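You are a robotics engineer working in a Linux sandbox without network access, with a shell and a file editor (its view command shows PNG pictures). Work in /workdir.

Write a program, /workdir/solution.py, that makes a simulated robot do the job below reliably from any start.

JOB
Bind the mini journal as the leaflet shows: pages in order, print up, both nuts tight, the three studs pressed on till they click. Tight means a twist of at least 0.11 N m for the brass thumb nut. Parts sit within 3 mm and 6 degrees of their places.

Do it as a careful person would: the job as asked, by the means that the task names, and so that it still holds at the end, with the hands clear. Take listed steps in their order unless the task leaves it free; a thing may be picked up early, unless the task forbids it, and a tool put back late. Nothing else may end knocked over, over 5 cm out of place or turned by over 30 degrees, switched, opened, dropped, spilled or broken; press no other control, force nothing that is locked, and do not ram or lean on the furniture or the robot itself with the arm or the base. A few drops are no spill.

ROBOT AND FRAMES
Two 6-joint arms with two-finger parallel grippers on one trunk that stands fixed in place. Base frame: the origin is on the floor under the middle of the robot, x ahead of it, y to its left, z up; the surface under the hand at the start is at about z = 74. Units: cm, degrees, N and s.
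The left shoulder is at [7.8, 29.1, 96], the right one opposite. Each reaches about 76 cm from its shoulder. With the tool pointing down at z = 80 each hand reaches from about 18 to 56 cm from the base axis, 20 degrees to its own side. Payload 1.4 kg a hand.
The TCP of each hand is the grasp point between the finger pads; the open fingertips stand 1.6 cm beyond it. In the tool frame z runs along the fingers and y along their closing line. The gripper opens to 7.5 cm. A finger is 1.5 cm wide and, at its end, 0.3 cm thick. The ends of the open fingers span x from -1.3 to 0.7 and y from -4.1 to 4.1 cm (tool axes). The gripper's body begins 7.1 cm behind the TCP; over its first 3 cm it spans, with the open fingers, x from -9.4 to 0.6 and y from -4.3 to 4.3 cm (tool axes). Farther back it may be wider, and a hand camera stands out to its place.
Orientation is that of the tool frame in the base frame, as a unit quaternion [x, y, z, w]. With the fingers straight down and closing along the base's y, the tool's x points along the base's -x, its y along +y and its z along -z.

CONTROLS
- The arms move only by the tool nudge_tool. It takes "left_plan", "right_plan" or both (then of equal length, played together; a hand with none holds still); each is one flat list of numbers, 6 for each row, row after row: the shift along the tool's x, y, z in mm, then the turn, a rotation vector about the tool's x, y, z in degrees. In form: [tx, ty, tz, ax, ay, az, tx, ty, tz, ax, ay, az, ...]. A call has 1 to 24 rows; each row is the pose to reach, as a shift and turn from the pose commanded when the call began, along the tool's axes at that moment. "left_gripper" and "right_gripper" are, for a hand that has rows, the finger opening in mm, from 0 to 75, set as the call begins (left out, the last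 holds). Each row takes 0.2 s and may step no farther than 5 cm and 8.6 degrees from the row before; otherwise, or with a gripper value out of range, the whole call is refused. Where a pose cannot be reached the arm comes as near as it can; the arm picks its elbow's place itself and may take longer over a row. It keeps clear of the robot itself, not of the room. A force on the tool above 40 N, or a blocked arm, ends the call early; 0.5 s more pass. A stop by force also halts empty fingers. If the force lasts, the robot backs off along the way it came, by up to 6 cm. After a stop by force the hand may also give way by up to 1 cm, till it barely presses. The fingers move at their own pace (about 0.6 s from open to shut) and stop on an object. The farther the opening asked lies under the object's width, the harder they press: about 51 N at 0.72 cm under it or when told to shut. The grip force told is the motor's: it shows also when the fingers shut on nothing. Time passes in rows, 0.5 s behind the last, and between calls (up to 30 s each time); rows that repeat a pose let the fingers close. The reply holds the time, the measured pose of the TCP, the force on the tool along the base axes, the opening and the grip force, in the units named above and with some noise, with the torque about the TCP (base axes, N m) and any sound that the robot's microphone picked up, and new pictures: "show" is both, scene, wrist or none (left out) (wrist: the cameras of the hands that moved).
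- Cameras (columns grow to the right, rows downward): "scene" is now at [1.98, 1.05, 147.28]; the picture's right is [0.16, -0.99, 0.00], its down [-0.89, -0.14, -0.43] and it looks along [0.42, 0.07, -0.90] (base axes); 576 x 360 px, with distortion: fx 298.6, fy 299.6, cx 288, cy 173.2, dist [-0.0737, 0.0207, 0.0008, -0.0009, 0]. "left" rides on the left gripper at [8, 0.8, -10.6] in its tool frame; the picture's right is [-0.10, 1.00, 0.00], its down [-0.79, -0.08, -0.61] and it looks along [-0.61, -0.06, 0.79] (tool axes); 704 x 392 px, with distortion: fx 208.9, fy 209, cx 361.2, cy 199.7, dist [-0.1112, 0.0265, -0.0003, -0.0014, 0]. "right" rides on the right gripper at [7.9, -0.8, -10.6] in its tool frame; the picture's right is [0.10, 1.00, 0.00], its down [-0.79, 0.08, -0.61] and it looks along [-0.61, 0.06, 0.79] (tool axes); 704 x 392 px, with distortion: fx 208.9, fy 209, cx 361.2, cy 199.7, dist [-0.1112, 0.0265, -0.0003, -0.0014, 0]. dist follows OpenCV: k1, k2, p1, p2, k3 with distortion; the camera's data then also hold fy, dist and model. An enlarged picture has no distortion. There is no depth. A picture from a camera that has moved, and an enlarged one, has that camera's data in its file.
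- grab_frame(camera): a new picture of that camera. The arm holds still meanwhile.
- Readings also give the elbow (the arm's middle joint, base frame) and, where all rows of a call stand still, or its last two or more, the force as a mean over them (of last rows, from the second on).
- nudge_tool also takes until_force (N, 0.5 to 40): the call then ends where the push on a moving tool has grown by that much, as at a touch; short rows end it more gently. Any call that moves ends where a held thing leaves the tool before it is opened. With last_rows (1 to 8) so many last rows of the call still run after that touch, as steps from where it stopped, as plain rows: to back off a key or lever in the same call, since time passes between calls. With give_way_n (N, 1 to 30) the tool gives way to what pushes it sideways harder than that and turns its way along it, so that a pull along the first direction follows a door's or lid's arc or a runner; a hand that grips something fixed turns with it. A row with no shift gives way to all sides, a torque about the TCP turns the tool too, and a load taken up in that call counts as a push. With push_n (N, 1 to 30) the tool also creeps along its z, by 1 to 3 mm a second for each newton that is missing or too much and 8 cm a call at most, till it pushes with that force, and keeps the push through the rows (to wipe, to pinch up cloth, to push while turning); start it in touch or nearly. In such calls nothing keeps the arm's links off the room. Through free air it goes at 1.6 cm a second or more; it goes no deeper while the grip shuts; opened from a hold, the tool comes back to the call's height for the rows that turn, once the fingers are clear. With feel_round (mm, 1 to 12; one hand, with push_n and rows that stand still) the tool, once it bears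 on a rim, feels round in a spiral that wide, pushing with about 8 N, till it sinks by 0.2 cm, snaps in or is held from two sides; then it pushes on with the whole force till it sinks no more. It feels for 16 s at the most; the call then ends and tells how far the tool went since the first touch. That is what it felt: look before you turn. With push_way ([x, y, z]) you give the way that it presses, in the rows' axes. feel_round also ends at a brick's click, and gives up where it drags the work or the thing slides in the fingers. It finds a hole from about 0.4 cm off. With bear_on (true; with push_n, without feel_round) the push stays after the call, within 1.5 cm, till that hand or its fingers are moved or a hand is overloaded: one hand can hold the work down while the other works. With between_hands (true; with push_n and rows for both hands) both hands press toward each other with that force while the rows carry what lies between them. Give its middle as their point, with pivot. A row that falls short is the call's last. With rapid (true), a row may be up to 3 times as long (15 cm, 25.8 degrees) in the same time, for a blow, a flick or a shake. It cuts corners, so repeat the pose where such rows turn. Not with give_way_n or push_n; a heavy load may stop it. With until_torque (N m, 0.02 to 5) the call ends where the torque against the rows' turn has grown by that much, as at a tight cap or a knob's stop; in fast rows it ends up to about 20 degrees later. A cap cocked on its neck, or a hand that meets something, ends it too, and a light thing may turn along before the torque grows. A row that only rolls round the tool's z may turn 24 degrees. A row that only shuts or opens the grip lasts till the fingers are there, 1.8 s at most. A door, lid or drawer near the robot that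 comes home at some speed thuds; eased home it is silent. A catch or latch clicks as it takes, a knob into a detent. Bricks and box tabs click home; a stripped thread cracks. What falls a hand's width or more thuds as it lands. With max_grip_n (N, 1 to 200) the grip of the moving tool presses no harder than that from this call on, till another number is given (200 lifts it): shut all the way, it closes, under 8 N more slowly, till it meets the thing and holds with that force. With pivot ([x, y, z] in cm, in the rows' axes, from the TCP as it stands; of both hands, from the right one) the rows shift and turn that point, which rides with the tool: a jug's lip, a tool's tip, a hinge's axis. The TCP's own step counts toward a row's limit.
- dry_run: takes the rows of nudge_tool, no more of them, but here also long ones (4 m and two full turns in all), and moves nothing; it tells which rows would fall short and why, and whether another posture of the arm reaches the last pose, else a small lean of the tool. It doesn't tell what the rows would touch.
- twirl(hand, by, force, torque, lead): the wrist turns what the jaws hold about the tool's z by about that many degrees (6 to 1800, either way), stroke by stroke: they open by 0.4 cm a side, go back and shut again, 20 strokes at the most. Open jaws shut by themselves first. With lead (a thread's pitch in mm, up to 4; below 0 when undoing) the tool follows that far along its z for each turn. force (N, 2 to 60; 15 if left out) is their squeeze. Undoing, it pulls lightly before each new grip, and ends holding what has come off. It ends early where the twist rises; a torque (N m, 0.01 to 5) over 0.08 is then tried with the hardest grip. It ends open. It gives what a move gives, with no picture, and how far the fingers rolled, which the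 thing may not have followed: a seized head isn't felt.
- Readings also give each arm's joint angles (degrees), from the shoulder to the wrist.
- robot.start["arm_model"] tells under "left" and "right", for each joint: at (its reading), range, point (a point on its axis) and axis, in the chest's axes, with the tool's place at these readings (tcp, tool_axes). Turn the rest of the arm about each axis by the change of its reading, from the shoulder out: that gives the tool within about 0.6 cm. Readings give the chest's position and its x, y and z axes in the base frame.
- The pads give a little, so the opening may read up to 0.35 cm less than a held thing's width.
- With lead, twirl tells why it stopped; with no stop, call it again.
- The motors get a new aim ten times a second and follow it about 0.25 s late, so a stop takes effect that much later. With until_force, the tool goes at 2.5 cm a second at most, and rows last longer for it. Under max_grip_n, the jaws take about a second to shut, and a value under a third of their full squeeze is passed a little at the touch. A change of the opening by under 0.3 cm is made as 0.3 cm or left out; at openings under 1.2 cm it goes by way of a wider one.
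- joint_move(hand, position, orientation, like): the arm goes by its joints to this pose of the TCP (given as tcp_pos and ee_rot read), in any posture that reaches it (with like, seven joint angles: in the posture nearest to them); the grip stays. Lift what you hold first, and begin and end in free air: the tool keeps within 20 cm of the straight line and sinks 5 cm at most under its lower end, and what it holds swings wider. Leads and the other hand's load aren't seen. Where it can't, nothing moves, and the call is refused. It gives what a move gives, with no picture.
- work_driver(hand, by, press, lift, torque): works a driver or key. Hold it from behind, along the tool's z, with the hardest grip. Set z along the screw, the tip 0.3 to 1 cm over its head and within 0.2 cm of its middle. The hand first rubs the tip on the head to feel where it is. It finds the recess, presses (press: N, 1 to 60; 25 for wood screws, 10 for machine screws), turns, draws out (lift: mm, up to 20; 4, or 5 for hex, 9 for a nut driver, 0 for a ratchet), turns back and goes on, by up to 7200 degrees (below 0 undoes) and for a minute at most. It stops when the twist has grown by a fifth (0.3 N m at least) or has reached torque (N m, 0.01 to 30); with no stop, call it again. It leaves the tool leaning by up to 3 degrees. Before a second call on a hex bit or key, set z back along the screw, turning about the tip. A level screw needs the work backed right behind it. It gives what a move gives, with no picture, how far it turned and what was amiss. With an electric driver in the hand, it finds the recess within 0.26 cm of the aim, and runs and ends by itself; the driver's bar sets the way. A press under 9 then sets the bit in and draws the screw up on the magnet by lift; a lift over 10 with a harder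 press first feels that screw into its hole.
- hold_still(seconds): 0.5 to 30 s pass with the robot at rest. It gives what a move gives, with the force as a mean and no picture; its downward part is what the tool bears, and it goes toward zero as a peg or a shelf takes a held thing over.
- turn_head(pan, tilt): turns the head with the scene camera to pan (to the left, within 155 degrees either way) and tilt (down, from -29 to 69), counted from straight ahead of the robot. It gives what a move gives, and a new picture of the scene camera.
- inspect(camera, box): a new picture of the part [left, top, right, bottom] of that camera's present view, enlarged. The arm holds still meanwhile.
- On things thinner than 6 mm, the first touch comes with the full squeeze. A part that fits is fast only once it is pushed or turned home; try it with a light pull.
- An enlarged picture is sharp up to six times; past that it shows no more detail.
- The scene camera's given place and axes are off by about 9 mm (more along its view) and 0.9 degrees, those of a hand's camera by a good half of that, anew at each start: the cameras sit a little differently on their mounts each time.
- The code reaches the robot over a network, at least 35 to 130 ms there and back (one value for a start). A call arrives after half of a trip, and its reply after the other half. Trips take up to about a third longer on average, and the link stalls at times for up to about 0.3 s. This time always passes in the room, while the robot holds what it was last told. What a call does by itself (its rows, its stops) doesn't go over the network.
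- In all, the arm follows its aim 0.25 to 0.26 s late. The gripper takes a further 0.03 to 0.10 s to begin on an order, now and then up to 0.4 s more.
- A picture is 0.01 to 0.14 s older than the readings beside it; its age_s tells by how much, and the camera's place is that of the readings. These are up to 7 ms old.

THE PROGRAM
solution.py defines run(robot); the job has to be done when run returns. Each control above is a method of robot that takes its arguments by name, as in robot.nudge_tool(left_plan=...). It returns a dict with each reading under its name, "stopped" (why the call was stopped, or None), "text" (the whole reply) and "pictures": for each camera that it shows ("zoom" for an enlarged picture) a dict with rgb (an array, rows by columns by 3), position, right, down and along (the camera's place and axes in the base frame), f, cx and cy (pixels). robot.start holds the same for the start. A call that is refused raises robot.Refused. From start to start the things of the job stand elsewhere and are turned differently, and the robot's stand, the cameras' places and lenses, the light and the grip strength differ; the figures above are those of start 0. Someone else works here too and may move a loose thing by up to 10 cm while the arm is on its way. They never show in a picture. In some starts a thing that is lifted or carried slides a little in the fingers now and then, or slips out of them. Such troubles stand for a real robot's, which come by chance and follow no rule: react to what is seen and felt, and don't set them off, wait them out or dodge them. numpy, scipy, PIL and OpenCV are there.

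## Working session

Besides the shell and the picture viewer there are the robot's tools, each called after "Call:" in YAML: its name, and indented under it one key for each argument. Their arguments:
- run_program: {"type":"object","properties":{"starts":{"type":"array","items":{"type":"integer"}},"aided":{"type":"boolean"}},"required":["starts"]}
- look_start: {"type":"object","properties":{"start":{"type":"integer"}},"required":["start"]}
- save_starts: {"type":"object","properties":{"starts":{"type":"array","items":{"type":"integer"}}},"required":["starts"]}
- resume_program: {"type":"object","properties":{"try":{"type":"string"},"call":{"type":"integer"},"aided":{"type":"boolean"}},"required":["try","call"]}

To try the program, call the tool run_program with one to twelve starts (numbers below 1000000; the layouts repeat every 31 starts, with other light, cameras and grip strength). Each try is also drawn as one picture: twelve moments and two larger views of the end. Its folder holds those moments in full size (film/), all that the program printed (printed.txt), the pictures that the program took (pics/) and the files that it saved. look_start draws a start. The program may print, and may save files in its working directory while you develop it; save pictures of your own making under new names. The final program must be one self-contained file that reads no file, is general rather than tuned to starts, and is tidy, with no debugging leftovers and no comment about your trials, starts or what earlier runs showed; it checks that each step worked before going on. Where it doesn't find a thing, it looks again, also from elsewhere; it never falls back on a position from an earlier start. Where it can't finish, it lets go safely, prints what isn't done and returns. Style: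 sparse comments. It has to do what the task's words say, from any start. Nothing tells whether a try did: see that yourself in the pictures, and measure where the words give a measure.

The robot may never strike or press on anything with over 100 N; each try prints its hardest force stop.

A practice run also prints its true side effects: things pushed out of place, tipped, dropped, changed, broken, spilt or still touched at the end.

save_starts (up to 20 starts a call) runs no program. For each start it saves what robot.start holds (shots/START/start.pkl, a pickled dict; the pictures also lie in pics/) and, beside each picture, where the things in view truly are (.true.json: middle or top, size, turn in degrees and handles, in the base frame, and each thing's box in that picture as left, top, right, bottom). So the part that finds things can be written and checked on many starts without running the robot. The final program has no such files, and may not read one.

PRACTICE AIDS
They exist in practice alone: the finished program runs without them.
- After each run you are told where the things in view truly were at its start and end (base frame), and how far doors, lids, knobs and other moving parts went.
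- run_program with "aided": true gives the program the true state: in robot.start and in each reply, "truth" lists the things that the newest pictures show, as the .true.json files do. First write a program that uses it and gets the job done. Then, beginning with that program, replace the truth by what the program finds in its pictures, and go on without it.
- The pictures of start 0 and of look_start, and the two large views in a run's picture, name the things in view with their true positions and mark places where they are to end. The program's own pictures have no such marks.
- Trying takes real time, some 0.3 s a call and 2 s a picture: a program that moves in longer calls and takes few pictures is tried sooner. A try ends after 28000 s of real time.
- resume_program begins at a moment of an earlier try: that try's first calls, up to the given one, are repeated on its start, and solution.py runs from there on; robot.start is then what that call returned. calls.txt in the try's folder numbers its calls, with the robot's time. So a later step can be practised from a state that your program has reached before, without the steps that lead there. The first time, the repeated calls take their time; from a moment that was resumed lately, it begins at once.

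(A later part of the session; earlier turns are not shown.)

Call:
run_program:
  starts: [322,323,324,325,326]

```text
start 322: the program ran to its end; ended at 1357 s after 837 calls; force stops 0; side effects: none; picture: runs/055_start322/film.png
truly, at the start (base frame, cm): red page middle [40.0, 16.5, 75.8], turned -90.0 degrees; yellow page middle [55.0, -20.4, 75.8], turned -90.0 degrees; blue page middle [55.0, 25.5, 75.8], turned -90.0 degrees; brown page middle [40.0, -29.5, 75.8], turned -90.0 degrees; pink page middle [55.0, 7.5, 75.8], turned -90.0 degrees; green page middle [40.0, 25.6, 75.8], turned -90.0 degrees; orange page middle [40.0, -20.5, 75.8], turned -90.0 degrees; purple page middle [55.0, 16.6, 75.8], turned -90.0 degrees; teal page middle [40.0, 7.5, 75.8], turned -90.0 degrees; rose-printed cover middle [55.0, -29.5, 76.0], turned -90.0 degrees; dark spine strip middle [55.0, -38.0, 75.8], turned -90.0 degrees; red cover stud middle [48.4, -14.0, 75.3], turned -167.0 degrees; green cover stud middle [31.2, -20.3, 74.4], turned -126.0 degrees; blue cover stud middle [45.2, -37.3, 75.3], turned -105.0 degrees; brass thumb nut middle [64.0, -6.3, 74.7], turned -16.0 degrees; brass thumb nut middle [33.7, -14.4, 75.6], turned 60.0 degrees
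truly, at the end (base frame, cm): red page middle [47.4, -6.4, 78.2], turned -90.0 degrees; yellow page middle [47.4, -6.4, 78.4], turned -90.0 degrees; blue page middle [47.4, -6.5, 78.5], turned -90.0 degrees; brown page middle [47.4, -6.4, 78.8], turned -90.0 degrees; pink page middle [47.5, -6.4, 79.0], turned -90.0 degrees; green page middle [47.4, -6.3, 79.1], turned -90.0 degrees; orange page middle [47.4, -6.4, 79.3], turned -90.0 degrees; purple page middle [47.4, -6.4, 79.5], turned -90.0 degrees; teal page middle [47.4, -6.5, 79.6], turned -90.0 degrees; rose-printed cover middle [47.4, -6.5, 80.0], turned -90.0 degrees; dark spine strip middle [47.4, -4.6, 80.0], turned -90.0 degrees; red cover stud middle [51.0, -7.5, 80.4], turned -115.0 degrees; green cover stud middle [47.4, -7.5, 80.4], turned -23.0 degrees; blue cover stud middle [43.8, -7.5, 80.4], turned -17.0 degrees; brass thumb nut middle [43.9, -4.5, 80.8], turned -25.0 degrees; brass thumb nut middle [51.1, -4.6, 80.8], turned -6.0 degrees
The journal is bound.

start 323: the program ran to its end; ended at 1249 s after 750 calls; force stops 0; side effects: none; picture: runs/055_start323/film.png
truly, at the start (base frame, cm): red page middle [30.0, 21.5, 75.8], turned -90.0 degrees; yellow page middle [45.0, -15.4, 75.8], turned -90.0 degrees; blue page middle [45.0, 30.5, 75.8], turned -90.0 degrees; brown page middle [30.0, -24.5, 75.8], turned -90.0 degrees; pink page middle [45.0, 12.5, 75.8], turned -90.0 degrees; green page middle [30.0, 30.6, 75.8], turned -90.0 degrees; orange page middle [30.0, -15.5, 75.8], turned -90.0 degrees; purple page middle [45.0, 21.6, 75.8], turned -90.0 degrees; teal page middle [30.0, 12.5, 75.8], turned -90.0 degrees; rose-printed cover middle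 [45.0, -24.5, 76.0], turned -90.0 degrees; dark spine strip middle [45.0, -33.0, 75.8], turned -90.0 degrees; red cover stud middle [21.5, -8.3, 74.4], turned 33.0 degrees; green cover stud middle [47.5, 0.2, 75.3], turned -27.0 degrees; blue cover stud middle [23.2, -33.7, 75.3], turned 162.0 degrees; brass thumb nut middle [24.8, 5.1, 75.6], turned 165.0 degrees; brass thumb nut middle [54.5, -16.1, 74.7], turned 15.0 degrees
truly, at the end (base frame, cm): red page middle [37.5, -1.5, 78.2], turned -90.0 degrees; yellow page middle [37.5, -1.4, 78.4], turned -91.0 degrees; blue page middle [37.5, -1.5, 78.5], turned -90.0 degrees; brown page middle [37.5, -1.5, 78.8], turned -91.0 degrees; pink page middle [37.5, -1.5, 79.0], turned -90.0 degrees; green page middle [37.5, -1.4, 79.1], turned -90.0 degrees; orange page middle [37.5, -1.5, 79.3], turned -90.0 degrees; purple page middle [37.5, -1.4, 79.5], turned -90.0 degrees; teal page middle [37.5, -1.5, 79.6], turned -90.0 degrees; rose-printed cover middle [37.5, -1.5, 80.0], turned -90.0 degrees; dark spine strip middle [37.5, 0.4, 80.0], turned -90.0 degrees; red cover stud middle [41.1, -2.5, 80.4], turned 115.0 degrees; green cover stud middle [37.5, -2.5, 80.4], turned 94.0 degrees; blue cover stud middle [33.9, -2.5, 80.4], turned -105.0 degrees; brass thumb nut middle [33.9, 0.4, 80.8], turned 96.0 degrees; brass thumb nut middle [41.1, 0.3, 80.8], turned -33.0 degrees
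The journal is bound.

start 324: the program ran to its end; ended at 1294 s after 745 calls; force stops 0; side effects: none; picture: runs/055_start324/film.png
truly, at the start (base frame, cm): red page middle [35.0, 36.5, 75.8], turned -90.0 degrees; yellow page middle [50.0, -0.4, 75.8], turned -90.0 degrees; blue page middle [50.0, 45.5, 75.8], turned -90.0 degrees; brown page middle [35.0, -9.4, 75.8], turned -90.0 degrees; pink page middle [50.0, 27.5, 75.8], turned -90.0 degrees; green page middle [35.0, 45.6, 75.8], turned -90.0 degrees; orange page middle [35.0, -0.5, 75.8], turned -90.0 degrees; purple page middle [50.0, 36.6, 75.8], turned -90.0 degrees; teal page middle [35.0, 27.5, 75.8], turned -90.0 degrees; rose-printed cover middle [50.0, -9.5, 76.0], turned -90.0 degrees; dark spine strip middle [50.0, -18.0, 75.8], turned -90.0 degrees; red cover stud middle [26.3, 10.7, 74.4], turned 22.0 degrees; green cover stud middle [58.8, 2.3, 74.4], turned 98.0 degrees; brass thumb nut middle [59.8, 9.4, 74.7], turned -38.0 degrees; brass thumb nut middle [30.3, 21.0, 75.6], turned -40.0 degrees; journal back board middle [42.5, 13.5, 79.5], turned -90.0 degrees
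truly, at the end (base frame, cm): red page middle [42.4, 13.5, 78.2], turned -91.0 degrees; yellow page middle [42.4, 13.6, 78.4], turned -91.0 degrees; blue page middle [42.4, 13.5, 78.5], turned -91.0 degrees; brown page middle [42.4, 13.5, 78.8], turned -91.0 degrees; pink page middle [42.4, 13.5, 79.0], turned -91.0 degrees; green page middle [42.4, 13.6, 79.1], turned -91.0 degrees; orange page middle [42.4, 13.5, 79.3], turned -91.0 degrees; purple page middle [42.4, 13.6, 79.5], turned -91.0 degrees; teal page middle [42.4, 13.5, 79.6], turned -91.0 degrees; rose-printed cover middle [42.4, 13.5, 80.0], turned -91.0 degrees; dark spine strip middle [42.4, 15.4, 80.0], turned -91.0 degrees; red cover stud middle [46.0, 12.4, 80.4], turned 137.0 degrees; green cover stud middle [42.4, 12.5, 80.4], turned 80.0 degrees; blue cover stud middle [38.8, 12.6, 80.4], turned 67.0 degrees; brass thumb nut middle [46.1, 15.4, 80.8], turned -99.0 degrees; brass thumb nut middle [38.9, 15.4, 80.8], turned -111.0 degrees
The journal is bound.

start 325: the program ran to its end; ended at 1274 s after 772 calls; force stops 0; side effects: none; picture: runs/055_start325/film.png
truly, at the start (base frame, cm): red page middle [40.0, 31.5, 75.8], turned -90.0 degrees; yellow page middle [55.0, -5.4, 75.8], turned -90.0 degrees; blue page middle [55.0, 40.5, 75.8], turned -90.0 degrees; brown page middle [40.0, -14.4, 75.8], turned -90.0 degrees; pink page middle [55.0, 22.5, 75.8], turned -90.0 degrees; green page middle [40.0, 40.6, 75.8], turned -90.0 degrees; orange page middle [40.0, -5.5, 75.8], turned -90.0 degrees; purple page middle [55.0, 31.6, 75.8], turned -90.0 degrees; teal page middle [40.0, 22.5, 75.8], turned -90.0 degrees; rose-printed cover middle [55.0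, -14.5, 76.0], turned -90.0 degrees; dark spine strip middle [55.0, -23.0, 75.8], turned -90.0 degrees; red cover stud middle [58.3, 10.6, 75.3], turned 87.0 degrees; green cover stud middle [57.1, 15.6, 75.3], turned 120.0 degrees; blue cover stud middle [31.6, -20.6, 74.4], turned -142.0 degrees; brass thumb nut middle [56.4, 0.7, 75.6], turned 28.0 degrees; brass thumb nut middle [49.4, 0.8, 75.6], turned 134.0 degrees
truly, at the end (base frame, cm): red page middle [47.5, 8.5, 78.2], turned -92.0 degrees; yellow page middle [47.6, 8.6, 78.4], turned -91.0 degrees; blue page middle [47.6, 8.5, 78.5], turned -91.0 degrees; brown page middle [47.6, 8.5, 78.8], turned -91.0 degrees; pink page middle [47.6, 8.5, 79.0], turned -91.0 degrees; green page middle [47.6, 8.6, 79.1], turned -91.0 degrees; orange page middle [47.6, 8.5, 79.3], turned -91.0 degrees; purple page middle [47.6, 8.5, 79.5], turned -91.0 degrees; teal page middle [47.6, 8.5, 79.6], turned -91.0 degrees; rose-printed cover middle [47.6, 8.5, 80.0], turned -91.0 degrees; dark spine strip middle [47.6, 10.4, 80.0], turned -91.0 degrees; red cover stud middle [51.2, 7.4, 80.4], turned 48.0 degrees; green cover stud middle [47.6, 7.5, 80.4], turned 62.0 degrees; blue cover stud middle [44.0, 7.5, 80.4], turned -113.0 degrees; brass thumb nut middle [51.2, 10.4, 80.8], turned -42.0 degrees; brass thumb nut middle [44.0, 10.5, 80.8], turned -173.0 degrees
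The journal is bound.

start 326: the program ran to its end; ended at 1489 s after 904 calls; force stops 0; side effects: none; picture: runs/055_start326/film.png
truly, at the start (base frame, cm): red page middle [35.0, 21.5, 75.8], turned -90.0 degrees; yellow page middle [50.0, -15.4, 75.8], turned -90.0 degrees; blue page middle [50.0, 30.5, 75.8], turned -90.0 degrees; brown page middle [35.0, -24.5, 75.8], turned -90.0 degrees; pink page middle [50.0, 12.5, 75.8], turned -90.0 degrees; green page middle [35.0, 30.6, 75.8], turned -90.0 degrees; orange page middle [35.0, -15.5, 75.8], turned -90.0 degrees; purple page middle [50.0, 21.6, 75.8], turned -90.0 degrees; teal page middle [35.0, 12.5, 75.8], turned -90.0 degrees; rose-printed cover middle [50.0, -24.5, 76.0], turned -90.0 degrees; dark spine strip middle [50.0, -33.0, 75.8], turned -90.0 degrees; red cover stud middle [26.0, -12.3, 74.4], turned -34.0 degrees; green cover stud middle [38.3, 5.8, 75.3], turned -10.0 degrees; blue cover stud middle [25.6, -26.0, 74.4], turned 123.0 degrees; brass thumb nut middle [46.7, -9.5, 75.6], turned 105.0 degrees; journal back board middle [42.5, -1.5, 79.5], turned -90.0 degrees
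truly, at the end (base frame, cm): red page middle [42.5, -1.6, 78.2], turned -91.0 degrees; yellow page middle [42.5, -1.5, 78.4], turned -90.0 degrees; blue page middle [42.5, -1.5, 78.5], turned -90.0 degrees; brown page middle [42.5, -1.5, 78.8], turned -90.0 degrees; pink page middle [42.4, -1.5, 79.0], turned -90.0 degrees; green page middle [42.4, -1.4, 79.1], turned -90.0 degrees; orange page middle [42.5, -1.5, 79.3], turned -90.0 degrees; purple page middle [42.5, -1.5, 79.5], turned -90.0 degrees; teal page middle [42.4, -1.5, 79.6], turned -90.0 degrees; rose-printed cover middle [42.4, -1.5, 80.0], turned -90.0 degrees; dark spine strip middle [42.5, 0.4, 80.0], turned -90.0 degrees; red cover stud middle [46.0, -2.5, 80.4], turned 73.0 degrees; green cover stud middle [42.4, -2.5, 80.4], turned -82.0 degrees; blue cover stud middle [38.8, -2.5, 80.4], turned 153.0 degrees; brass thumb nut middle [38.9, 0.4, 80.8], turned 96.0 degrees; brass thumb nut middle [46.1, 0.3, 80.8], turned -108.0 degrees
The journal is bound.
```

```bash
cd /workdir; cmp solution.py final_055.py && echo same; ls -d tries/* 2>/dev/null | tail -8; ls | head -100
```

```text
same
__pycache__
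build.sh
cams.pkl
dbg.py
e1.py
e2.py
e3.py
e4.py
e5.py
e6.py
e7.py
e8.py
ed.py
final_051.py
final_055.py
grid.py
heads.pkl
heads2.pkl
kin.py
last.sh
layouts.pkl
lib0.py
looks.pkl
mont.py
o99.txt
old
pics
pics36.pkl
runs
shots
solution.py
src
src_043
src_044
src_045
src_048
src_049
src_050
src_051
src_055
start0
t1.py
t10.py
t11.py
t12.py
t13.py
t14.py
t15.py
t16.py
t17.py
t18.py
t19.py
t2.py
t20.py
t21.py
t22.py
t23.py
t24.py
t25.py
t26.py
t27.py
t28.py
t29.py
t3.py
t30.py
t31.py
t32.py
t33.py
t34.py
t35.py
t36.py
t37.py
t4.py
t40.py
t41.py
t42.py
t43.py
t44.py
t45.py
t46.py
t47.py
t48.py
t49.py
t5.py
t50.py
t51.py
t52.py
t53.py
t54.py
t55.py
t56.py
t6.py
t60.py
t61.py
t62.py
t63.py
t64.py
t65.py
t66.py
```

Call:
run_program:
  starts: [327,328,329,330,331]

```text
start 327: the program ran to its end; ended at 1263 s after 747 calls; force stops 0; side effects: none; picture: runs/056_start327/film.png
truly, at the start (base frame, cm): red page middle [35.0, 31.5, 75.8], turned -90.0 degrees; yellow page middle [50.0, -5.4, 75.8], turned -90.0 degrees; blue page middle [50.0, 40.5, 75.8], turned -90.0 degrees; brown page middle [35.0, -14.5, 75.8], turned -90.0 degrees; pink page middle [50.0, 22.5, 75.8], turned -90.0 degrees; green page middle [35.0, 40.6, 75.8], turned -90.0 degrees; orange page middle [35.0, -5.5, 75.8], turned -90.0 degrees; purple page middle [50.0, 31.6, 75.8], turned -90.0 degrees; teal page middle [35.0, 22.5, 75.8], turned -90.0 degrees; rose-printed cover middle [50.0, -14.5, 76.0], turned -90.0 degrees; dark spine strip middle [50.0, -23.0, 75.8], turned -90.0 degrees; red cover stud middle [30.1, 14.9, 75.3], turned 119.0 degrees; green cover stud middle [32.9, 3.7, 75.3], turned -95.0 degrees; brass thumb nut middle [58.7, 1.0, 74.8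], turned -92.0 degrees; brass thumb nut middle [54.7, 7.5, 75.6], turned -84.0 degrees; journal back board middle [42.5, 8.5, 79.5], turned -90.0 degrees
truly, at the end (base frame, cm): red page middle [42.5, 8.5, 78.2], turned -91.0 degrees; blue page middle [42.5, 8.5, 78.5], turned -90.0 degrees; brown page middle [42.4, 8.6, 78.8], turned -91.0 degrees; pink page middle [42.5, 8.5, 79.0], turned -91.0 degrees; green page middle [42.6, 8.6, 79.1], turned -91.0 degrees; orange page middle [42.5, 8.5, 79.3], turned -90.0 degrees; purple page middle [42.5, 8.6, 79.5], turned -90.0 degrees; teal page middle [42.5, 8.5, 79.6], turned -90.0 degrees; rose-printed cover middle [42.4, 8.5, 80.0], turned -91.0 degrees; dark spine strip middle [42.5, 10.4, 80.0], turned -90.0 degrees; red cover stud middle [46.0, 7.4, 80.4], turned 69.0 degrees; green cover stud middle [42.4, 7.5, 80.4], turned -78.0 degrees; blue cover stud middle [38.8, 7.5, 80.4], turned 45.0 degrees; brass thumb nut middle [38.9, 10.4, 80.8], turned 73.0 degrees; brass thumb nut middle [46.1, 10.4, 80.8], turned 91.0 degrees; brown muslin middle [56.0, -43.3, 76.6], its own corners [[53.9, -43.8, 74.1], [57.5, -51.0, 74.8], [53.3, -37.5, 79.5], [59.1, -31.4, 74.1]], 13% lying open
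The journal is bound.

start 328: the program ran to its end; ended at 1160 s after 696 calls; force stops 0; side effects: none; picture: runs/056_start328/film.png
truly, at the start (base frame, cm): red page middle [30.0, 31.5, 75.8], turned -90.0 degrees; yellow page middle [45.0, -5.4, 75.8], turned -90.0 degrees; blue page middle [45.0, 40.5, 75.8], turned -90.0 degrees; brown page middle [30.0, -14.4, 75.8], turned -90.0 degrees; pink page middle [45.0, 22.5, 75.8], turned -90.0 degrees; green page middle [30.0, 40.6, 75.8], turned -90.0 degrees; orange page middle [30.0, -5.5, 75.8], turned -90.0 degrees; purple page middle [45.0, 31.6, 75.8], turned -90.0 degrees; teal page middle [30.0, 22.5, 75.8], turned -90.0 degrees; rose-printed cover middle [45.0, -14.5, 76.0], turned -90.0 degrees; dark spine strip middle [45.0, -23.0, 75.8], turned -90.0 degrees; red cover stud middle [24.6, 1.7, 75.3], turned -66.0 degrees; green cover stud middle [21.2, -6.0, 74.4], turned 103.0 degrees; blue cover stud middle [33.9, -28.1, 75.3], turned 159.0 degrees; brass thumb nut middle [54.5, 6.3, 74.7], turned -106.0 degrees; brass thumb nut middle [43.3, -0.2, 75.6], turned -71.0 degrees
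truly, at the end (base frame, cm): red page middle [37.4, 8.6, 78.2], turned -91.0 degrees; yellow page middle [37.5, 8.6, 78.4], turned -91.0 degrees; blue page middle [37.4, 8.6, 78.5], turned -91.0 degrees; brown page middle [37.4, 8.5, 78.8], turned -91.0 degrees; pink page middle [37.4, 8.5, 79.0], turned -91.0 degrees; green page middle [37.4, 8.6, 79.1], turned -91.0 degrees; orange page middle [37.4, 8.5, 79.3], turned -91.0 degrees; purple page middle [37.4, 8.6, 79.5], turned -91.0 degrees; teal page middle [37.4, 8.5, 79.6], turned -91.0 degrees; rose-printed cover middle [37.4, 8.5, 80.0], turned -91.0 degrees; dark spine strip middle [37.4, 10.4, 80.0], turned -91.0 degrees; red cover stud middle [40.9, 7.4, 80.4], turned -58.0 degrees; green cover stud middle [37.3, 7.5, 80.4], turned 86.0 degrees; blue cover stud middle [33.7, 7.6, 80.4], turned -94.0 degrees; brass thumb nut middle [33.9, 10.4, 80.8], turned -62.0 degrees; brass thumb nut middle [41.1, 10.4, 80.8], turned -48.0 degrees
The journal is bound.

start 329: the program ran to its end; ended at 1255 s after 767 calls; force stops 0; side effects: none; picture: runs/056_start329/film.png
truly, at the start (base frame, cm): red page middle [35.0, 16.5, 75.8], turned -90.0 degrees; yellow page middle [50.0, -20.4, 75.8], turned -90.0 degrees; blue page middle [50.0, 25.5, 75.8], turned -90.0 degrees; brown page middle [35.0, -29.5, 75.8], turned -90.0 degrees; pink page middle [50.0, 7.5, 75.8], turned -90.0 degrees; green page middle [35.0, 25.6, 75.8], turned -90.0 degrees; orange page middle [35.0, -20.5, 75.8], turned -90.0 degrees; purple page middle [50.0, 16.6, 75.8], turned -90.0 degrees; teal page middle [35.0, 7.5, 75.8], turned -90.0 degrees; rose-printed cover middle [50.0, -29.5,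 76.0], turned -90.0 degrees; dark spine strip middle [50.0, -38.0, 75.8], turned -90.0 degrees; red cover stud middle [30.2, -7.9, 75.3], turned 104.0 degrees; green cover stud middle [28.7, -12.1, 75.3], turned -49.0 degrees; brass thumb nut middle [52.3, -10.8, 75.6], turned 28.0 degrees; brass thumb nut middle [59.2, -26.0, 74.7], turned -25.0 degrees; journal back board middle [42.5, -6.5, 79.5], turned -90.0 degrees
truly, at the end (base frame, cm): red page middle [42.5, -6.6, 78.2], turned -91.0 degrees; yellow page middle [42.5, -6.5, 78.4], turned -91.0 degrees; blue page middle [42.5, -6.5, 78.5], turned -91.0 degrees; brown page middle [42.5, -6.5, 78.8], turned -91.0 degrees; pink page middle [42.5, -6.5, 79.0], turned -91.0 degrees; green page middle [42.5, -6.4, 79.1], turned -91.0 degrees; orange page middle [42.5, -6.5, 79.3], turned -91.0 degrees; purple page middle [42.5, -6.5, 79.5], turned -91.0 degrees; teal page middle [42.5, -6.5, 79.6], turned -91.0 degrees; rose-printed cover middle [42.4, -6.5, 80.0], turned -91.0 degrees; dark spine strip middle [42.5, -4.6, 80.0], turned -91.0 degrees; red cover stud middle [46.0, -7.6, 80.4], turned 144.0 degrees; green cover stud middle [42.4, -7.5, 80.4], turned -56.0 degrees; blue cover stud middle [38.8, -7.5, 80.4], turned 162.0 degrees; brass thumb nut middle [38.9, -4.6, 80.8], turned 72.0 degrees; brass thumb nut middle [46.1, -4.7, 80.8], turned -74.0 degrees
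The journal is bound.

start 330: the program ran to its end; ended at 1243 s after 729 calls; force stops 0; side effects: none; picture: runs/056_start330/film.png
truly, at the start (base frame, cm): red page middle [35.0, 36.5, 75.8], turned -90.0 degrees; yellow page middle [50.0, -0.4, 75.8], turned -90.0 degrees; blue page middle [50.0, 45.5, 75.8], turned -90.0 degrees; brown page middle [35.0, -9.5, 75.8], turned -90.0 degrees; pink page middle [50.0, 27.5, 75.8], turned -90.0 degrees; green page middle [35.0, 45.6, 75.8], turned -90.0 degrees; orange page middle [35.0, -0.5, 75.8], turned -90.0 degrees; purple page middle [50.0, 36.6, 75.8], turned -90.0 degrees; teal page middle [35.0, 27.5, 75.8], turned -90.0 degrees; rose-printed cover middle [50.0, -9.5, 76.0], turned -90.0 degrees; dark spine strip middle [50.0, -18.0, 75.8], turned -90.0 degrees; red cover stud middle [53.9, 14.7, 75.3], turned -18.0 degrees; green cover stud middle [32.1, 5.2, 75.3], turned -2.0 degrees; blue cover stud middle [26.0, -9.4, 74.4], turned 30.0 degrees; brass thumb nut middle [43.0, 5.6, 75.6], turned -132.0 degrees; brass thumb nut middle [32.0, 16.2, 75.6], turned -39.0 degrees
truly, at the end (base frame, cm): red page middle [42.5, 13.5, 78.2], turned -91.0 degrees; yellow page middle [42.5, 13.6, 78.4], turned -91.0 degrees; blue page middle [42.4, 13.5, 78.5], turned -91.0 degrees; brown page middle [42.4, 13.6, 78.8], turned -91.0 degrees; pink page middle [42.4, 13.6, 79.0], turned -91.0 degrees; green page middle [42.4, 13.7, 79.1], turned -91.0 degrees; orange page middle [42.4, 13.6, 79.3], turned -91.0 degrees; purple page middle [42.4, 13.6, 79.5], turned -91.0 degrees; teal page middle [42.4, 13.5, 79.6], turned -91.0 degrees; rose-printed cover middle [42.4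, 13.6, 80.0], turned -91.0 degrees; dark spine strip middle [42.4, 15.4, 80.0], turned -91.0 degrees; red cover stud middle [46.0, 12.5, 80.4], turned -147.0 degrees; green cover stud middle [42.4, 12.6, 80.4], turned 23.0 degrees; blue cover stud middle [38.8, 12.6, 80.4], turned 154.0 degrees; brass thumb nut middle [46.1, 15.4, 80.8], turned 173.0 degrees; brass thumb nut middle [38.9, 15.5, 80.8], turned -26.0 degrees
The journal is bound.

start 331: the program ran to its end; ended at 1355 s after 830 calls; force stops 0; side effects: none; picture: runs/056_start331/film.png
truly, at the start (base frame, cm): red page middle [40.0, 36.5, 75.8], turned -90.0 degrees; yellow page middle [55.0, -0.4, 75.8], turned -90.0 degrees; blue page middle [55.0, 45.5, 75.8], turned -90.0 degrees; brown page middle [40.0, -9.5, 75.8], turned -90.0 degrees; pink page middle [55.0, 27.5, 75.8], turned -90.0 degrees; green page middle [40.0, 45.6, 75.8], turned -90.0 degrees; orange page middle [40.0, -0.5, 75.8], turned -90.0 degrees; purple page middle [55.0, 36.6, 75.8], turned -90.0 degrees; teal page middle [40.0, 27.5, 75.8], turned -90.0 degrees; rose-printed cover middle [55.0, -9.5, 76.0], turned -90.0 degrees; dark spine strip middle [55.0, -18.0, 75.8], turned -90.0 degrees; red cover stud middle [31.3, -2.6, 74.4], turned -19.0 degrees; blue cover stud middle [34.3, -18.8, 75.3], turned 45.0 degrees; brass thumb nut middle [33.9, 4.8, 75.6], turned -71.0 degrees; brass thumb nut middle [46.2, 5.9, 75.6], turned -120.0 degrees; journal back board middle [47.5, 13.5, 79.5], turned -90.0 degrees
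truly, at the end (base frame, cm): red page middle [47.4, 13.5, 78.2], turned -91.0 degrees; yellow page middle [47.4, 13.6, 78.4], turned -91.0 degrees; blue page middle [47.4, 13.6, 78.5], turned -91.0 degrees; brown page middle [47.5, 13.6, 78.8], turned -91.0 degrees; pink page middle [47.5, 13.6, 79.0], turned -91.0 degrees; green page middle [47.5, 13.7, 79.1], turned -91.0 degrees; orange page middle [47.4, 13.6, 79.3], turned -91.0 degrees; purple page middle [47.4, 13.6, 79.5], turned -91.0 degrees; teal page middle [47.4, 13.5, 79.6], turned -91.0 degrees; rose-printed cover middle [47.4, 13.6, 80.0], turned -91.0 degrees; dark spine strip middle [47.4, 15.4, 80.0], turned -91.0 degrees; red cover stud middle [51.0, 12.5, 80.4], turned -108.0 degrees; green cover stud middle [47.4, 12.6, 80.4], turned 50.0 degrees; blue cover stud middle [43.8, 12.6, 80.4], turned 110.0 degrees; brass thumb nut middle [51.1, 15.4, 80.8], turned -33.0 degrees; brass thumb nut middle [43.9, 15.5, 80.8], turned -111.0 degrees
The journal is bound.
```

```bash
cd /workdir; ls runs | tail -14; ls runs/056_start327 runs/056_start327/film; head -5 runs/056_start327/calls.txt; cat t95.py; for d in runs/055_* runs/056_*; do echo $d; cat $d/printed.txt; done
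```

```text
053_start303
053_start305
053_start307
054_start307
055_start322
055_start323
055_start324
055_start325
055_start326
056_start327
056_start328
056_start329
056_start330
056_start331
runs/056_start327:
calls.txt
film
film.png
pics
printed.txt
solution.py

runs/056_start327/film:
00_0s.png
01_63s.png
02_101s.png
03_150s.png
04_216s.png
05_299s.png
06_416s.png
07_577s.png
08_814s.png
09_955s.png
10_1123s.png
11_1263s.png
1 5.3 s nudge_tool
2 6.2 s joint_move
3 11.6 s nudge_tool
4 12.5 s nudge_tool
5 13.3 s joint_move
import glob,sys,numpy as np
from PIL import Image,ImageDraw
def pics(d):
    calls=[l.split() for l in open(d+'/calls.txt')]
    ids=[int(c[0]) for c in calls if c[3] in('inspect','turn_head')]
    files=sorted(glob.glob(d+'/pics/*.png'),key=lambda f:(int(f.split('/')[-1].split('_')[0]),f))
    files=files[len(files)-len(ids):]
    return dict(zip(ids,files))
if __name__=='__main__':
    rows=[]
    for a in sys.argv[1:]:
        s,lo,hi=map(int,a.split(':')); P=pics(glob.glob(f'runs/05*_start{s}')[-1])
        rows+= [(f'{s}:{k}',f) for k,f in P.items() if lo<=k<=hi]
    w,h,c=300,168,6
    W=Image.new('RGB',(w*c,h*((len(rows)+c-1)//c)))
    for i,(t,f) in enumerate(rows):
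        im=Image.open(f).convert('RGB').resize((w,h)); ImageDraw.Draw(im).text((3,3),t,fill=(255,255,0)); W.paste(im,(i%c*w,i//c*h))
    W.save('pics/m.png'); print(len(rows))
runs/055_start322
The journal is bound.
runs/055_start323
The journal is bound.
runs/055_start324
The journal is bound.
runs/055_start325
The journal is bound.
runs/055_start326
The journal is bound.
runs/056_start327
The journal is bound.
runs/056_start328
The journal is bound.
runs/056_start329
The journal is bound.
runs/056_start330
The journal is bound.
runs/056_start331
The journal is bound.
```

View /workdir/runs/056_start327/film.png

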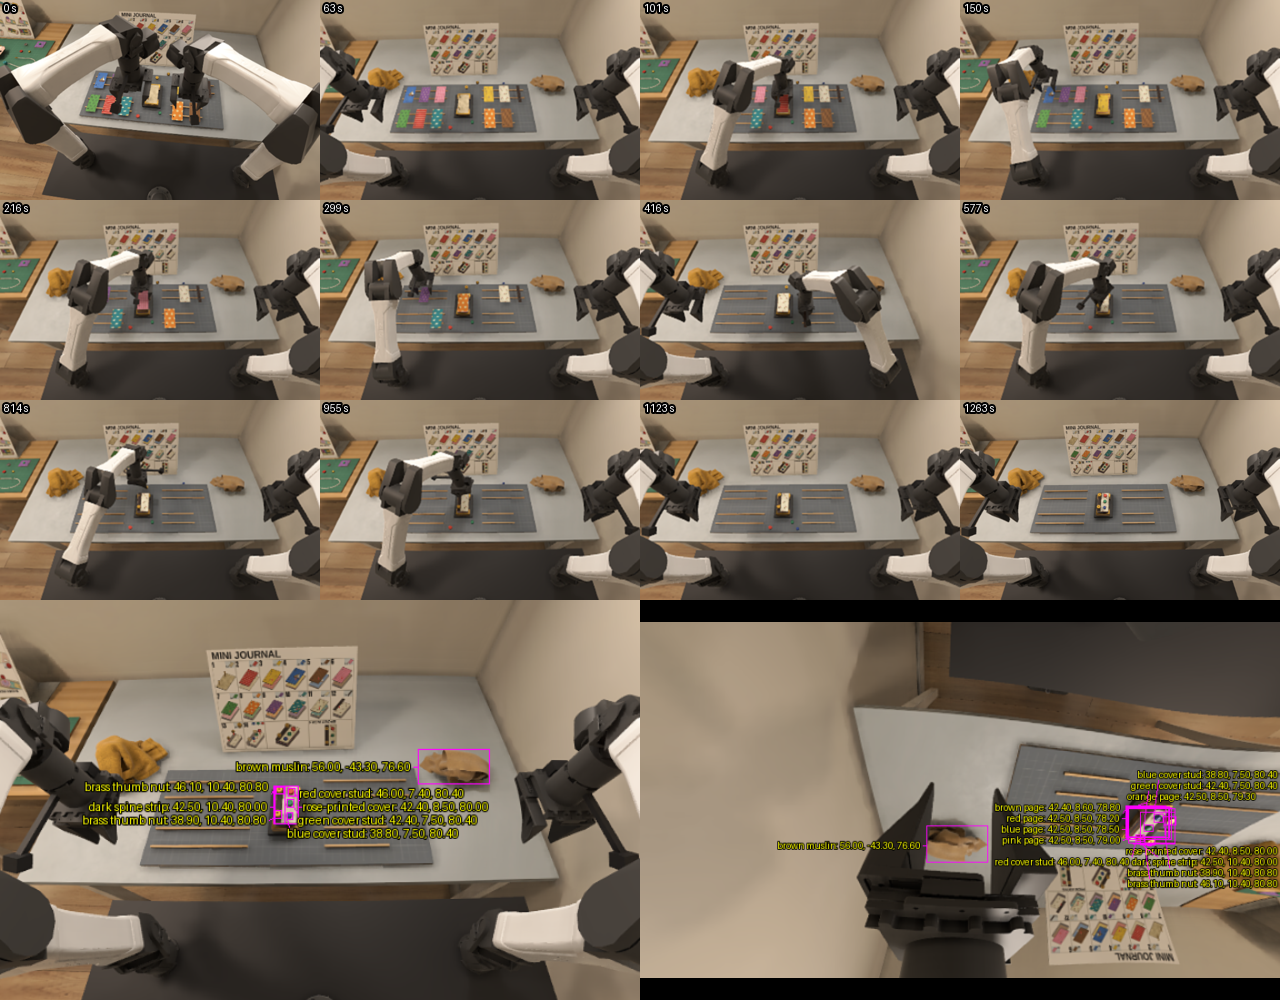

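```bash
cd /workdir; cat > t96.py <<'E'
import glob,re
m={'nudge_tool':'n','inspect':'i','joint_move':'J','turn_head':'H','twirl':'T','hold_still':'s','dry_run':'d','grab_frame':'g'}
for d in sorted(glob.glob('runs/055_*')+glob.glob('runs/056_*')):
    calls=[l.split() for l in open(d+'/calls.txt')]
    s=''.join(m.get(c[3],'?') for c in calls)
    print(d,len(s),'H at',[(i+1,calls[i][1]) for i,c in enumerate(s) if c=='H'],'slip',[(x.start()+1,calls[x.start()][1]) for x in re.finditer(r'nnnJn+in+in+J',s)])
    print('   ',s)
E
python3 t96.py
```

```text
runs/055_start322 837 H at [(6, '12.5')] slip [(34, '89.9')]
    nnJnJHiiiiiniininniniininnJinininnnnJnininJinininininninnninnnnJinininnininninninnninnJininninnininnnninnninnninnninnninnnJininininininnninJininnnnnnnninnnininnnnnJininnnnninnininninninnninnJinininnininninnninnnJininninininnnninninninnninnJininninnininnninnnnininininnninnnnJininnnninininnninnninJinininnininnninninnninJinininninininninnninininnnnnnnniniinJiiniinnnnnnniinniininnniinJiiniinnnnnnniiniiiiiniiniiniinnnJiiniinnnnnnnnnnnnnnnnnniinnnnnnnnnnnnnnnniinnnnnnnnnnnnnnnnniinnnnnnnnnnnnnnnJiiniinJiiniinnnnniiniiiiiniiniiniiniinnnJiiniinnnnnnnnnnnnnnnnnnnnnnnniinnnnnnnnnnnnnnnnnnnnnnnnnniinnnnnnnnnnnnnnnnnnnnnnniinnnnnnnnnnnnnnnnnnnnnnnnnniinnnnnnnnnnnnnnnnniinnnnnnnnnnnnnnnJiiniinJiiniinnnniiniiiiiniiniinniinnnnnnniiniinJiiniinnnnniiniiiiiniinnnniinniiniinnnniinnniinnnnnnniiniinJiiniinnnnnniiniiiiiniinniinniiniinnniinnnnnniin
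runs/055_start323 750 H at [(6, '12.8')] slip []
    nnJnJHiiiiiniininniniininnnJinininininnnninninnninnnJininninnininnnnininnninnJinininnininnnninninnniniininnnnininninnninnnJininininininnninnJinininninininnninJinininninininnninnnJininininininnninnJinininnininnnnininninnninJinininininnnnininnnnininninnninnnJininnninnininninnninJinininnininnniniininnnninninnninininnnnnnninnnniinJiiniinnnnnniiniiiiiniinniinnnJiiniinnnnnnnnnnnnnnnnniinnnnnnnnnnnnnnnnnnniinnnnnnnnnnnnnnnnnnniinnnnnnnnnnnnnnnnnJiinnniinJiiniinnnnnnnniiniiiiiniinnnniinnniinniiniinnnnnJiiniinnnnnnnnnnnnnnnniinnnnnnnnnnnnnnnnnniinnnnnnnnnnnnnnnnnnnniinnnnnnnnnnnnnnnnnnnJiinniinJiiniinnnniinniiiiiniiniinnnnnnniinniinJiiniinnnnnniinniiiiiniinnnniiniinnnnnnniiniinJiiniinnnnniinnnJniininnnniinJiiniinnnnniiniiiiiniinniinniiniinnnnnnniinn
runs/055_start324 745 H at [(5, '8.9')] slip []
    nJnJHiiiiinniininniniininJininininininnninJininninnininnnninninnninJininninnininininnninJinininininninnnninnininnninJinininnininnnninninnininnninJinininnininininnninJininnnninininnnininnninJininnnnnninninininnninJinininininninninnninnJininnninnininnnnnnJinininininnnninnnnininninnninnJininnnninnininnnnJininnnnininininninnninininnnnnniniinJiiniinnnniiniiiiiniinniinnnJiiniinnnnnnnnnnnnnnnniinnnnnnnnnnnnnnnniinnnnnnnnnnnnnnnnnniinnnnnnnnnnnnnnnnJiiniinJiiniinnnnnnniiniiiiiniinniiniinnnJiiniinnnnnnnnnnnnnnnnniinnnnnnnnnnnnnnnnnniinnnnnnnnnnnnnnnnnniinnnnnnnnnnnnnnnJiinniinJiiniinnnniiniiiiiniinniiniinnnnnnniiniinnJiiniinnnniiniininnnniinJiiniinnnniiniiiiiniiniinnnnnnniiniinnnnJiiniinnnnniinniininnnnniinJiiniinnnniiniiiiiniiniinniinnnnnnniin
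runs/055_start325 772 H at [(5, '12.3')] slip [(96, '170.7'), (113, '194.4')]
    nJnJHiiiiiniininniniininJinininininninninnninJininnnnnninnnininnnJinininininnnnininnninJininninnnnJnininJinininnnnnJnininJininnininininnninJininnnnnnninininnnninnininnninJininnnnninnininininnninJinininnininininnninJininnnininininnninJininnnnnnninninininnninJinininininnininnninnJinininnininnnnnnJininninininininnninnJinininnininnnnnJininnnnnininininnninininnnnnnnniniinnJiiniinnnnniinniiiiiniinniinniinnnJiiniinnnnnnnnnnnnnnnniinnnnnnnnnnnnnnnniinnnnnnnnnnnnnnnniinnnnnnnnnnnnnnnnJiiniinJiiniinnnnnnnniiniiiiiniinniinnnJiiniinnnnnnnnnnnnnnnnnnniinnnnnnnnnnnnnnnnniinnnnnnnnnnnnnnnnnnnniinnnnnnnnnnnnnnnnnnnniinnnnnnnJiinniinJiiniinnnniiniininnnniinnnnJiiniinnnniiniiiiiniinnniinniinnnnnniiniinnJiiniinnnnnniiniiiiiniinnnniiniinnnnnniiniinJiiniinnnniiniiiiiniinniinnnnnniin
runs/055_start326 904 H at [(6, '13.7')] slip []
    nnJnJHiiiiiniinininiininnJininininininnninnJinininnininninnninnJininninnininnninnninnJininnininininnninnJininnninninininnninJinininnininnnninnninininnninnJinininininininnnninninninnninnJininnnninnininnnninnininnninnnJininnnninininnininnninininnnnnnnnninJininninnininnninnninininnnnnninJinininninininnninininnnnnniniinJiiniinnnnniiniiiiiniinnnniinnniinnniiniinnnnnnJiiniinnnnnnnnnnnnnnnnniinnnnnnnnnnnnnnnnnniinnnnnnnnnnnnnnnniinnnnnnnnnnnnnnnnnnnJiinnniinJiiniinnnnnnnniiniiiiiniiniinniiniinnnJiiniinnnnnnnnnnnnnnnniinnnnnnnnnnnnnnnniinnnnnnnnnnnnnnnnnnnniinnnnnnnnnnnnnnnnnnniinnnnnnnnnnJiiniinJiiniinnnniiniininnniinnnnJiiniinnnniiniiiiiniinnnniinnnniinnnniinniinnniiniinnnnnniiniinnnJiiniinnnnnnnniiniiiiiniinnnniinniinnnnnnnnniinnnniinnniiniiniinnniiniinnnniinnniinnnJniininnniinJiiniinnnniiniiiiiniinnnniinniinniinnnnnniiniinJiiniinnnniiniininnniinJiiniinnnnniiniiiiiniinnniinnnniinniinnniinnnnnniin
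runs/056_start327 747 H at [(6, '14.5')] slip []
    nJnnJHiiiiinniininniniininJinininininnnninninnninJininnnnnnnnnnnninnininnininnninJininninninininnninJinininininninnninJinininnininninnininninnninJinininnininnnninininnninJininnnnnininininnninJininninnininnininnninJinininininnninnnninninninnninnJinininnininnnninninnninJininninnininnnnnJininininininnninininnnnniniinJiiniinnnnnnnniiniininnniinJiiniinnnnniinniininnniinJiiniinnnnniiniiiiiniiniinnnJiiniinnnnnnnnnnnnnnnniinnnnnnnnnnnnnnnniinnnnnnnnnnnnnnnnniinnnnnnnnnnnnnnnnnJiiniinnJiiniinnnnnnnniinniiiiiniiniinnnJiiniinnnnnnnnnnnnnnnniinnnnnnnnnnnnnnnnniinnnnnnnnnnnnnnnnnnniinnnnnnnnnnnnnnnnJiinniinJiiniinnnnnniinniininnniinnnnJiiniinnnnniiniiiiiniinniinnnnnnniiniinJiiniinnnniiniiiiiniiniinniinnnnnnniiniinJiiniinnnnnniiniiiiiniinnniinnnnnniin
runs/056_start328 696 H at [(5, '12.4')] slip []
    nJnJHiiiiinniininniniininJininininininnninnJininnninnininninnnninnninnninnnJininnninnininnnninninininnninJinininininininnninJinininnininnininnninJinininnininnninininnninJininnnininininnninJininninnininnninnininnninJinininininnnnininnninnJinininninininnninJinininnininnninnnninnninninnninnnininnnnnnniniinnJiiniinnnnniinniiiiiniiniinnnJiiniinnnnnnnnnnnnnnnniinnnnnnnnnnnnnnnniinnnnnnnnnnnnnnnnniinnnnnnnnnnnnnnnJiinniinnJiiniinnnnniiniiiiiniinnniinnnJiiniinnnnnnnnnnnnnnnnnniinnnnnnnnnnnnnnnnnniinnnnnnnnnnnnnnnniinnnnnnnnnnnnnnnJiinniinJiiniinnnniiniiiiiniiniinnniinnnnnniiniinJiiniinnnniiniininnnniinnnnJiiniinnnnnniiniiiiiniiniinnniinnnnnnniiniinJiiniinnnniiniiiiiniiniinnnniinnnniiniinnnnnniin
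runs/056_start329 767 H at [(6, '12.5')] slip []
    nnJnJHiiiiinniininniniininnJinininininnnninininnninnnJininninnininnnninnininnninnJinininnininnnninnnninininnninnnJinininininnnnininninnninnJininninnininnininnninJinininninininnninnnJinininininninnnnininnninnJininninnininnnninnnininninnninnnnJininnninininninnnninininnninininnnnnnnninJininninnininninnninJininninnininninninnninininnnnnniniinnJiiniinnnnnnniinniiiiiniinnnniinnnniiniiniiniinniinnnnnJiiniinnnnnnnnnnnnnnnnnnnniinnnnnnnnnnnnnnnnnniinnnnnnnnnnnnnnnnnnniinnnnnnnnnnnnnnnnnJiinnniinJiiniinnnnnniiniiiiiniiniinniinnnJiiniinnnnnnnnnnnnnnnnnnnnniinnnnnnnnnnnnnnnnnnniinnnnnnnnnnnnnnnnnnnniinnnnnnnnnnnnnnnnnnnnnJiinniinJiiniinnnnnniinniiiiiniinniinniinnnnnnniiniinJiiniinnnniiniiiiiniinniinnnniinnnniinnnniiniinnnnnnniiniinJiiniinnnnnnniiniiiiiniinnniinnnnnniin
runs/056_start330 729 H at [(5, '13.0')] slip []
    nJnJHiiiiinniininniniininJinininininninninnninJininnnnninnininninninnninJininninnininnnninnnnininnninJinininininnnnininnninninnninJininninninininnninJinininninininnninJininninininnininnninJininninnininninninnnininninnninJinininininnnnininnninininnnnninnnJininninnininnnnnnJininninininninninnnninininnninnJininnnnninnininnnnnnJininninininnnninninnninininnnnniniinJiiniinnnniiniiiiiniiniinnnJiiniinnnnnnnnnnnnnnnnniinnnnnnnnnnnnnnnniinnnnnnnnnnnnnnnnnniinnnnnnnnnnnnnnnnnJiiniinJiiniinnnniiniiiiiniinniinnnJiiniinnnnnnnnnnnnnnnnnniinnnnnnnnnnnnnnnnnnniinnnnnnnnnnnnnnnnnniinnnnnnnnnnnnnnnJiinnniinnnnJiiniinnnniinniiiiiniiniiniiniinnnnnnniiniinJiiniinnnniiniiiiiniinnnniiniinnniinnnnnnniiniinJiiniinnnniinniiiiiniiniinniinnnnnnniin
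runs/056_start331 830 H at [(6, '13.7')] slip [(89, '152.2')]
    nJnnJHiiiiinniininniniininJinininininnnnininnnninnininnninJininnninnininnininnninJinininnnnJnininJininnninnininnnininnninJininnninininnnninninininnninJinininnininnnininninnninJinininnininninninnninJininnninininnnninnnininnninJininnninnininninnninJinininininnininnninininnnnnnnnninininnnnninnJininnninnininnnnnJininnnininininnninnnJininnnnninnininnnnnJinininininnnnininninnninininnnnnnniniinJiiniinnnniiniiiiiniinniinnniiniinniiniinnnJiiniinnnnnnnnnnnnnnnnniinnnnnnnnnnnnnnnniinnnnnnnnnnnnnnnniinnnnnnnnnnnnnnnnnJiiniinJiiniinnnnnnnniinniiiiiniinniinnniinniinnnJiiniinnnnnnnnnnnnnnnnniinnnnnnnnnnnnnnnnniinnnnnnnnnnnnnnnnniinnnnnnnnnnnnnnnJiinniinJiiniinnnniiniininnnnniinJiiniinnnnnniiniiiiiniiniinnnnnnniiniinnJiiniinnnnnnniiniininnnnniinJiiniinnnnniiniiiiiniinnnniinnniinnnnnnniiniinJiiniinnnniinniiiiiniinnnniinniiniinnnnnnniin
```

```bash
cd /workdir; wc solution.py; grep -n "^def \|^class \|^    def " solution.py | head -150
```

```text
  2121  14153 107771 solution.py
24:class Trouble(Exception):
28:def turn(vector):
32:def angles(matrix):
36:def frame(position, rotation=np.eye(3)):
42:def tool(position, lean=0.0, yaw=0.0):
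47:def moved(T, step):
52:def raised(T, by):
56:def gap(A, B):
61:def carry(T, points):
65:def gauge(points, tolerance, about):
71:def best_step(misses, weight, off, sigma):
82:def unit(v):
86:def within(points, half):
90:def heading(v):
94:def apart(a, b):
98:def tilt(T):
106:class View:
109:    def __init__(self, picture):
120:    def bend(self, xy):
128:    def project(self, points, T=None):
134:    def ray(self, pixels, T=None):
141:    def on_level(self, pixels, z, T=None):
146:    def through(self, points, z):
151:    def inside(self, pixels, margin=3):
154:    def sample(self, pixels, image=None):
160:    def plan(self, z, xs, ys):
166:def grid_pieces():
176:def grid_marks(view, span):
226:def grid_misses(view, marks, T):
231:def grid_fit(view, marks, T, prior, sigma, noise, use=None):
238:    def misses(step):
248:def grid_lock(view, marks, seed, sigma):
263:def bold_line_votes(view, marks, axis):
279:def bold_line_shift(view, marks, prior, doubt):
288:def grid_guess(view, sigma):
306:def locate(view, doubt=0.5, tilt=2.0):
351:class Hand:
354:    def __init__(self, robot, side):
372:    def forget(self):
377:    def hear(self, reply):
385:    def chain(self, q):
396:    def error_terms(self, q):
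403:    def true_at(self, q, told=None):
412:    def pose(self):
416:    def shoulder(self):
420:    def body(self):
424:    def trunk_lift(self, T):
429:    def trunk_room(self, told):
433:    def sees(self, T, point):
438:    def bearing(self, point):
441:    def nearest(self, goal, q=None, margin=1.0, bend=5.0):
462:    def elbow(self, goal, margin=4.0):
471:    def send(self, aims, opening=None, **options):
489:    def follow(self, path, learn=True, **options):
510:    def line(self, q, goal, pace, slack=0.1):
521:    def arrive(self, path, **options):
525:    def go(self, *goals, pace=2.5, slack=0.1, **options):
532:    def travel(self, goal, lift, **options):
542:    def dip_way(self):
547:    def dip(self, by):
551:    def lower(self, by):
561:    def bear(self, q, point, forces):
567:    def settle(self, goal, measure, tries=12):
584:    def sync(self, goal=None):
596:    def grip(self, opening, force=None):
600:    def picture(self, points, width):
612:    def catch_up(self, told):
618:    def look(self, points, width=380):
636:    def learn(self, error):
647:    def fingertips(self, views):
678:def lattice(low, high, step):
683:def at_level(spots, z):
687:def find_mat(view):
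713:class Leaflet:
719:    def __init__(self, view):
735:    def sides_show(self, view, T):
742:    def top_at(self, points, margin=0.0, ramp=99.0):
748:def tones(rgb, grey):
752:def circle(radius, z, count=40):
757:def edges_near(view, uv, out, span, like=None, plain=0.0):
780:class Thing:
791:    def fit(self, views, prior, sigma, start=None):
812:    def find(self, views, prior, sigma, *wider, hidden=0.0):
831:class Sheet(Thing):
836:    def __init__(self, name, width, length, colour, thickness=0.16, margin=0.9):
854:    def like(self, tone, colour=None):
862:    def marks(self, view, T, span, fine):
873:    def matcher(self, views):
887:    def home_in(self, match, T, spread):
896:    def search(self, views, T, spread):
900:    def size_up(self, views, place, others):
919:    def sureness(self):
922:    def spot(self, views, others):
944:    def top_at(self, points, margin=0.0):
949:class Round(Thing):
958:    def __init__(self, name, hue, shape, lines=(), bores=()):
967:    def like(self, rgb, grey, faintest=0.3):
975:    def blob(self, rgb, grey, radius, level, faintest=0.28):
985:    def outline(self, view, T, count=60):
998:    def marks(self, view, T, span, fine):
1012:    def sureness(self):
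1015:    def matcher(self, view, place):
1037:    def search(self, views, T, spread):
1040:    def bore_shows(self, view, T):
1050:    def size_up(self, views, place, others):
1077:    def spot(self, views, others):
1109:    def top_at(self, points, margin=0.0):
1118:def binding_order():
1133:def nuts():
1138:def studs():
1145:def ground(points, margin=0.12):
1156:def surface(points, others, margin=0.12):
1164:def in_sight(view, points):
1169:def behind(view, points, others):
1175:def finger_points(*openings):
1181:def headroom(points, others, margin=0.12):
1186:def past_journal(eye, point):
1192:def crossing_lift(points, floor):
1198:def pinch(lean, yaw, low, shift=0.0, bank=0.0):
1209:def easing(bend):
1214:def lowest(T):
1218:def on_pads(points):
1231:class Bench:
1234:    def __init__(self, robot):
1243:    def others(self, thing):
1246:    def level(self, count):
1250:    def prepare(self):
1262:    def head_views(self):
1277:    def survey(self):
1296:    def search(self, thing):
1313:    def calibrate(self):
1331:    def vantage(self, point):
1340:    def measure_posts(self, view):
1354:    def park(self):
1359:    def nearest_hand(self, place):
1362:    def use(self, hand):
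1367:    def cross(self, goal, opening=None):
1381:    def see(self, thing, T):
1386:    def grasp(self, thing, width, force):
1392:    def watch(self, sigma=HELD, slip=None, hidden=0.0, level=None):
1403:    def line_up(self, entry, points, tolerance, height):
1420:    def let_go(self, T, extra=0.9):
1426:    def set_down(self, goal):
1439:    def closed_tips(self, point):
1454:def rail_stops(bench, sheet):
1464:def lying_under(bench, sheet):
1471:def sheet_grip(bench, sheet, source, target):
1490:def sheet_route(bench, sheet, seat):
1504:def overlook_sheet(bench, sheet):
1515:def see_lying(bench, sheet):
```

```bash
cd /workdir; python3 t95.py 322:26:52 325:88:132 331:82:108; cp pics/m.png pics/m_a.png
```

```text
34
```

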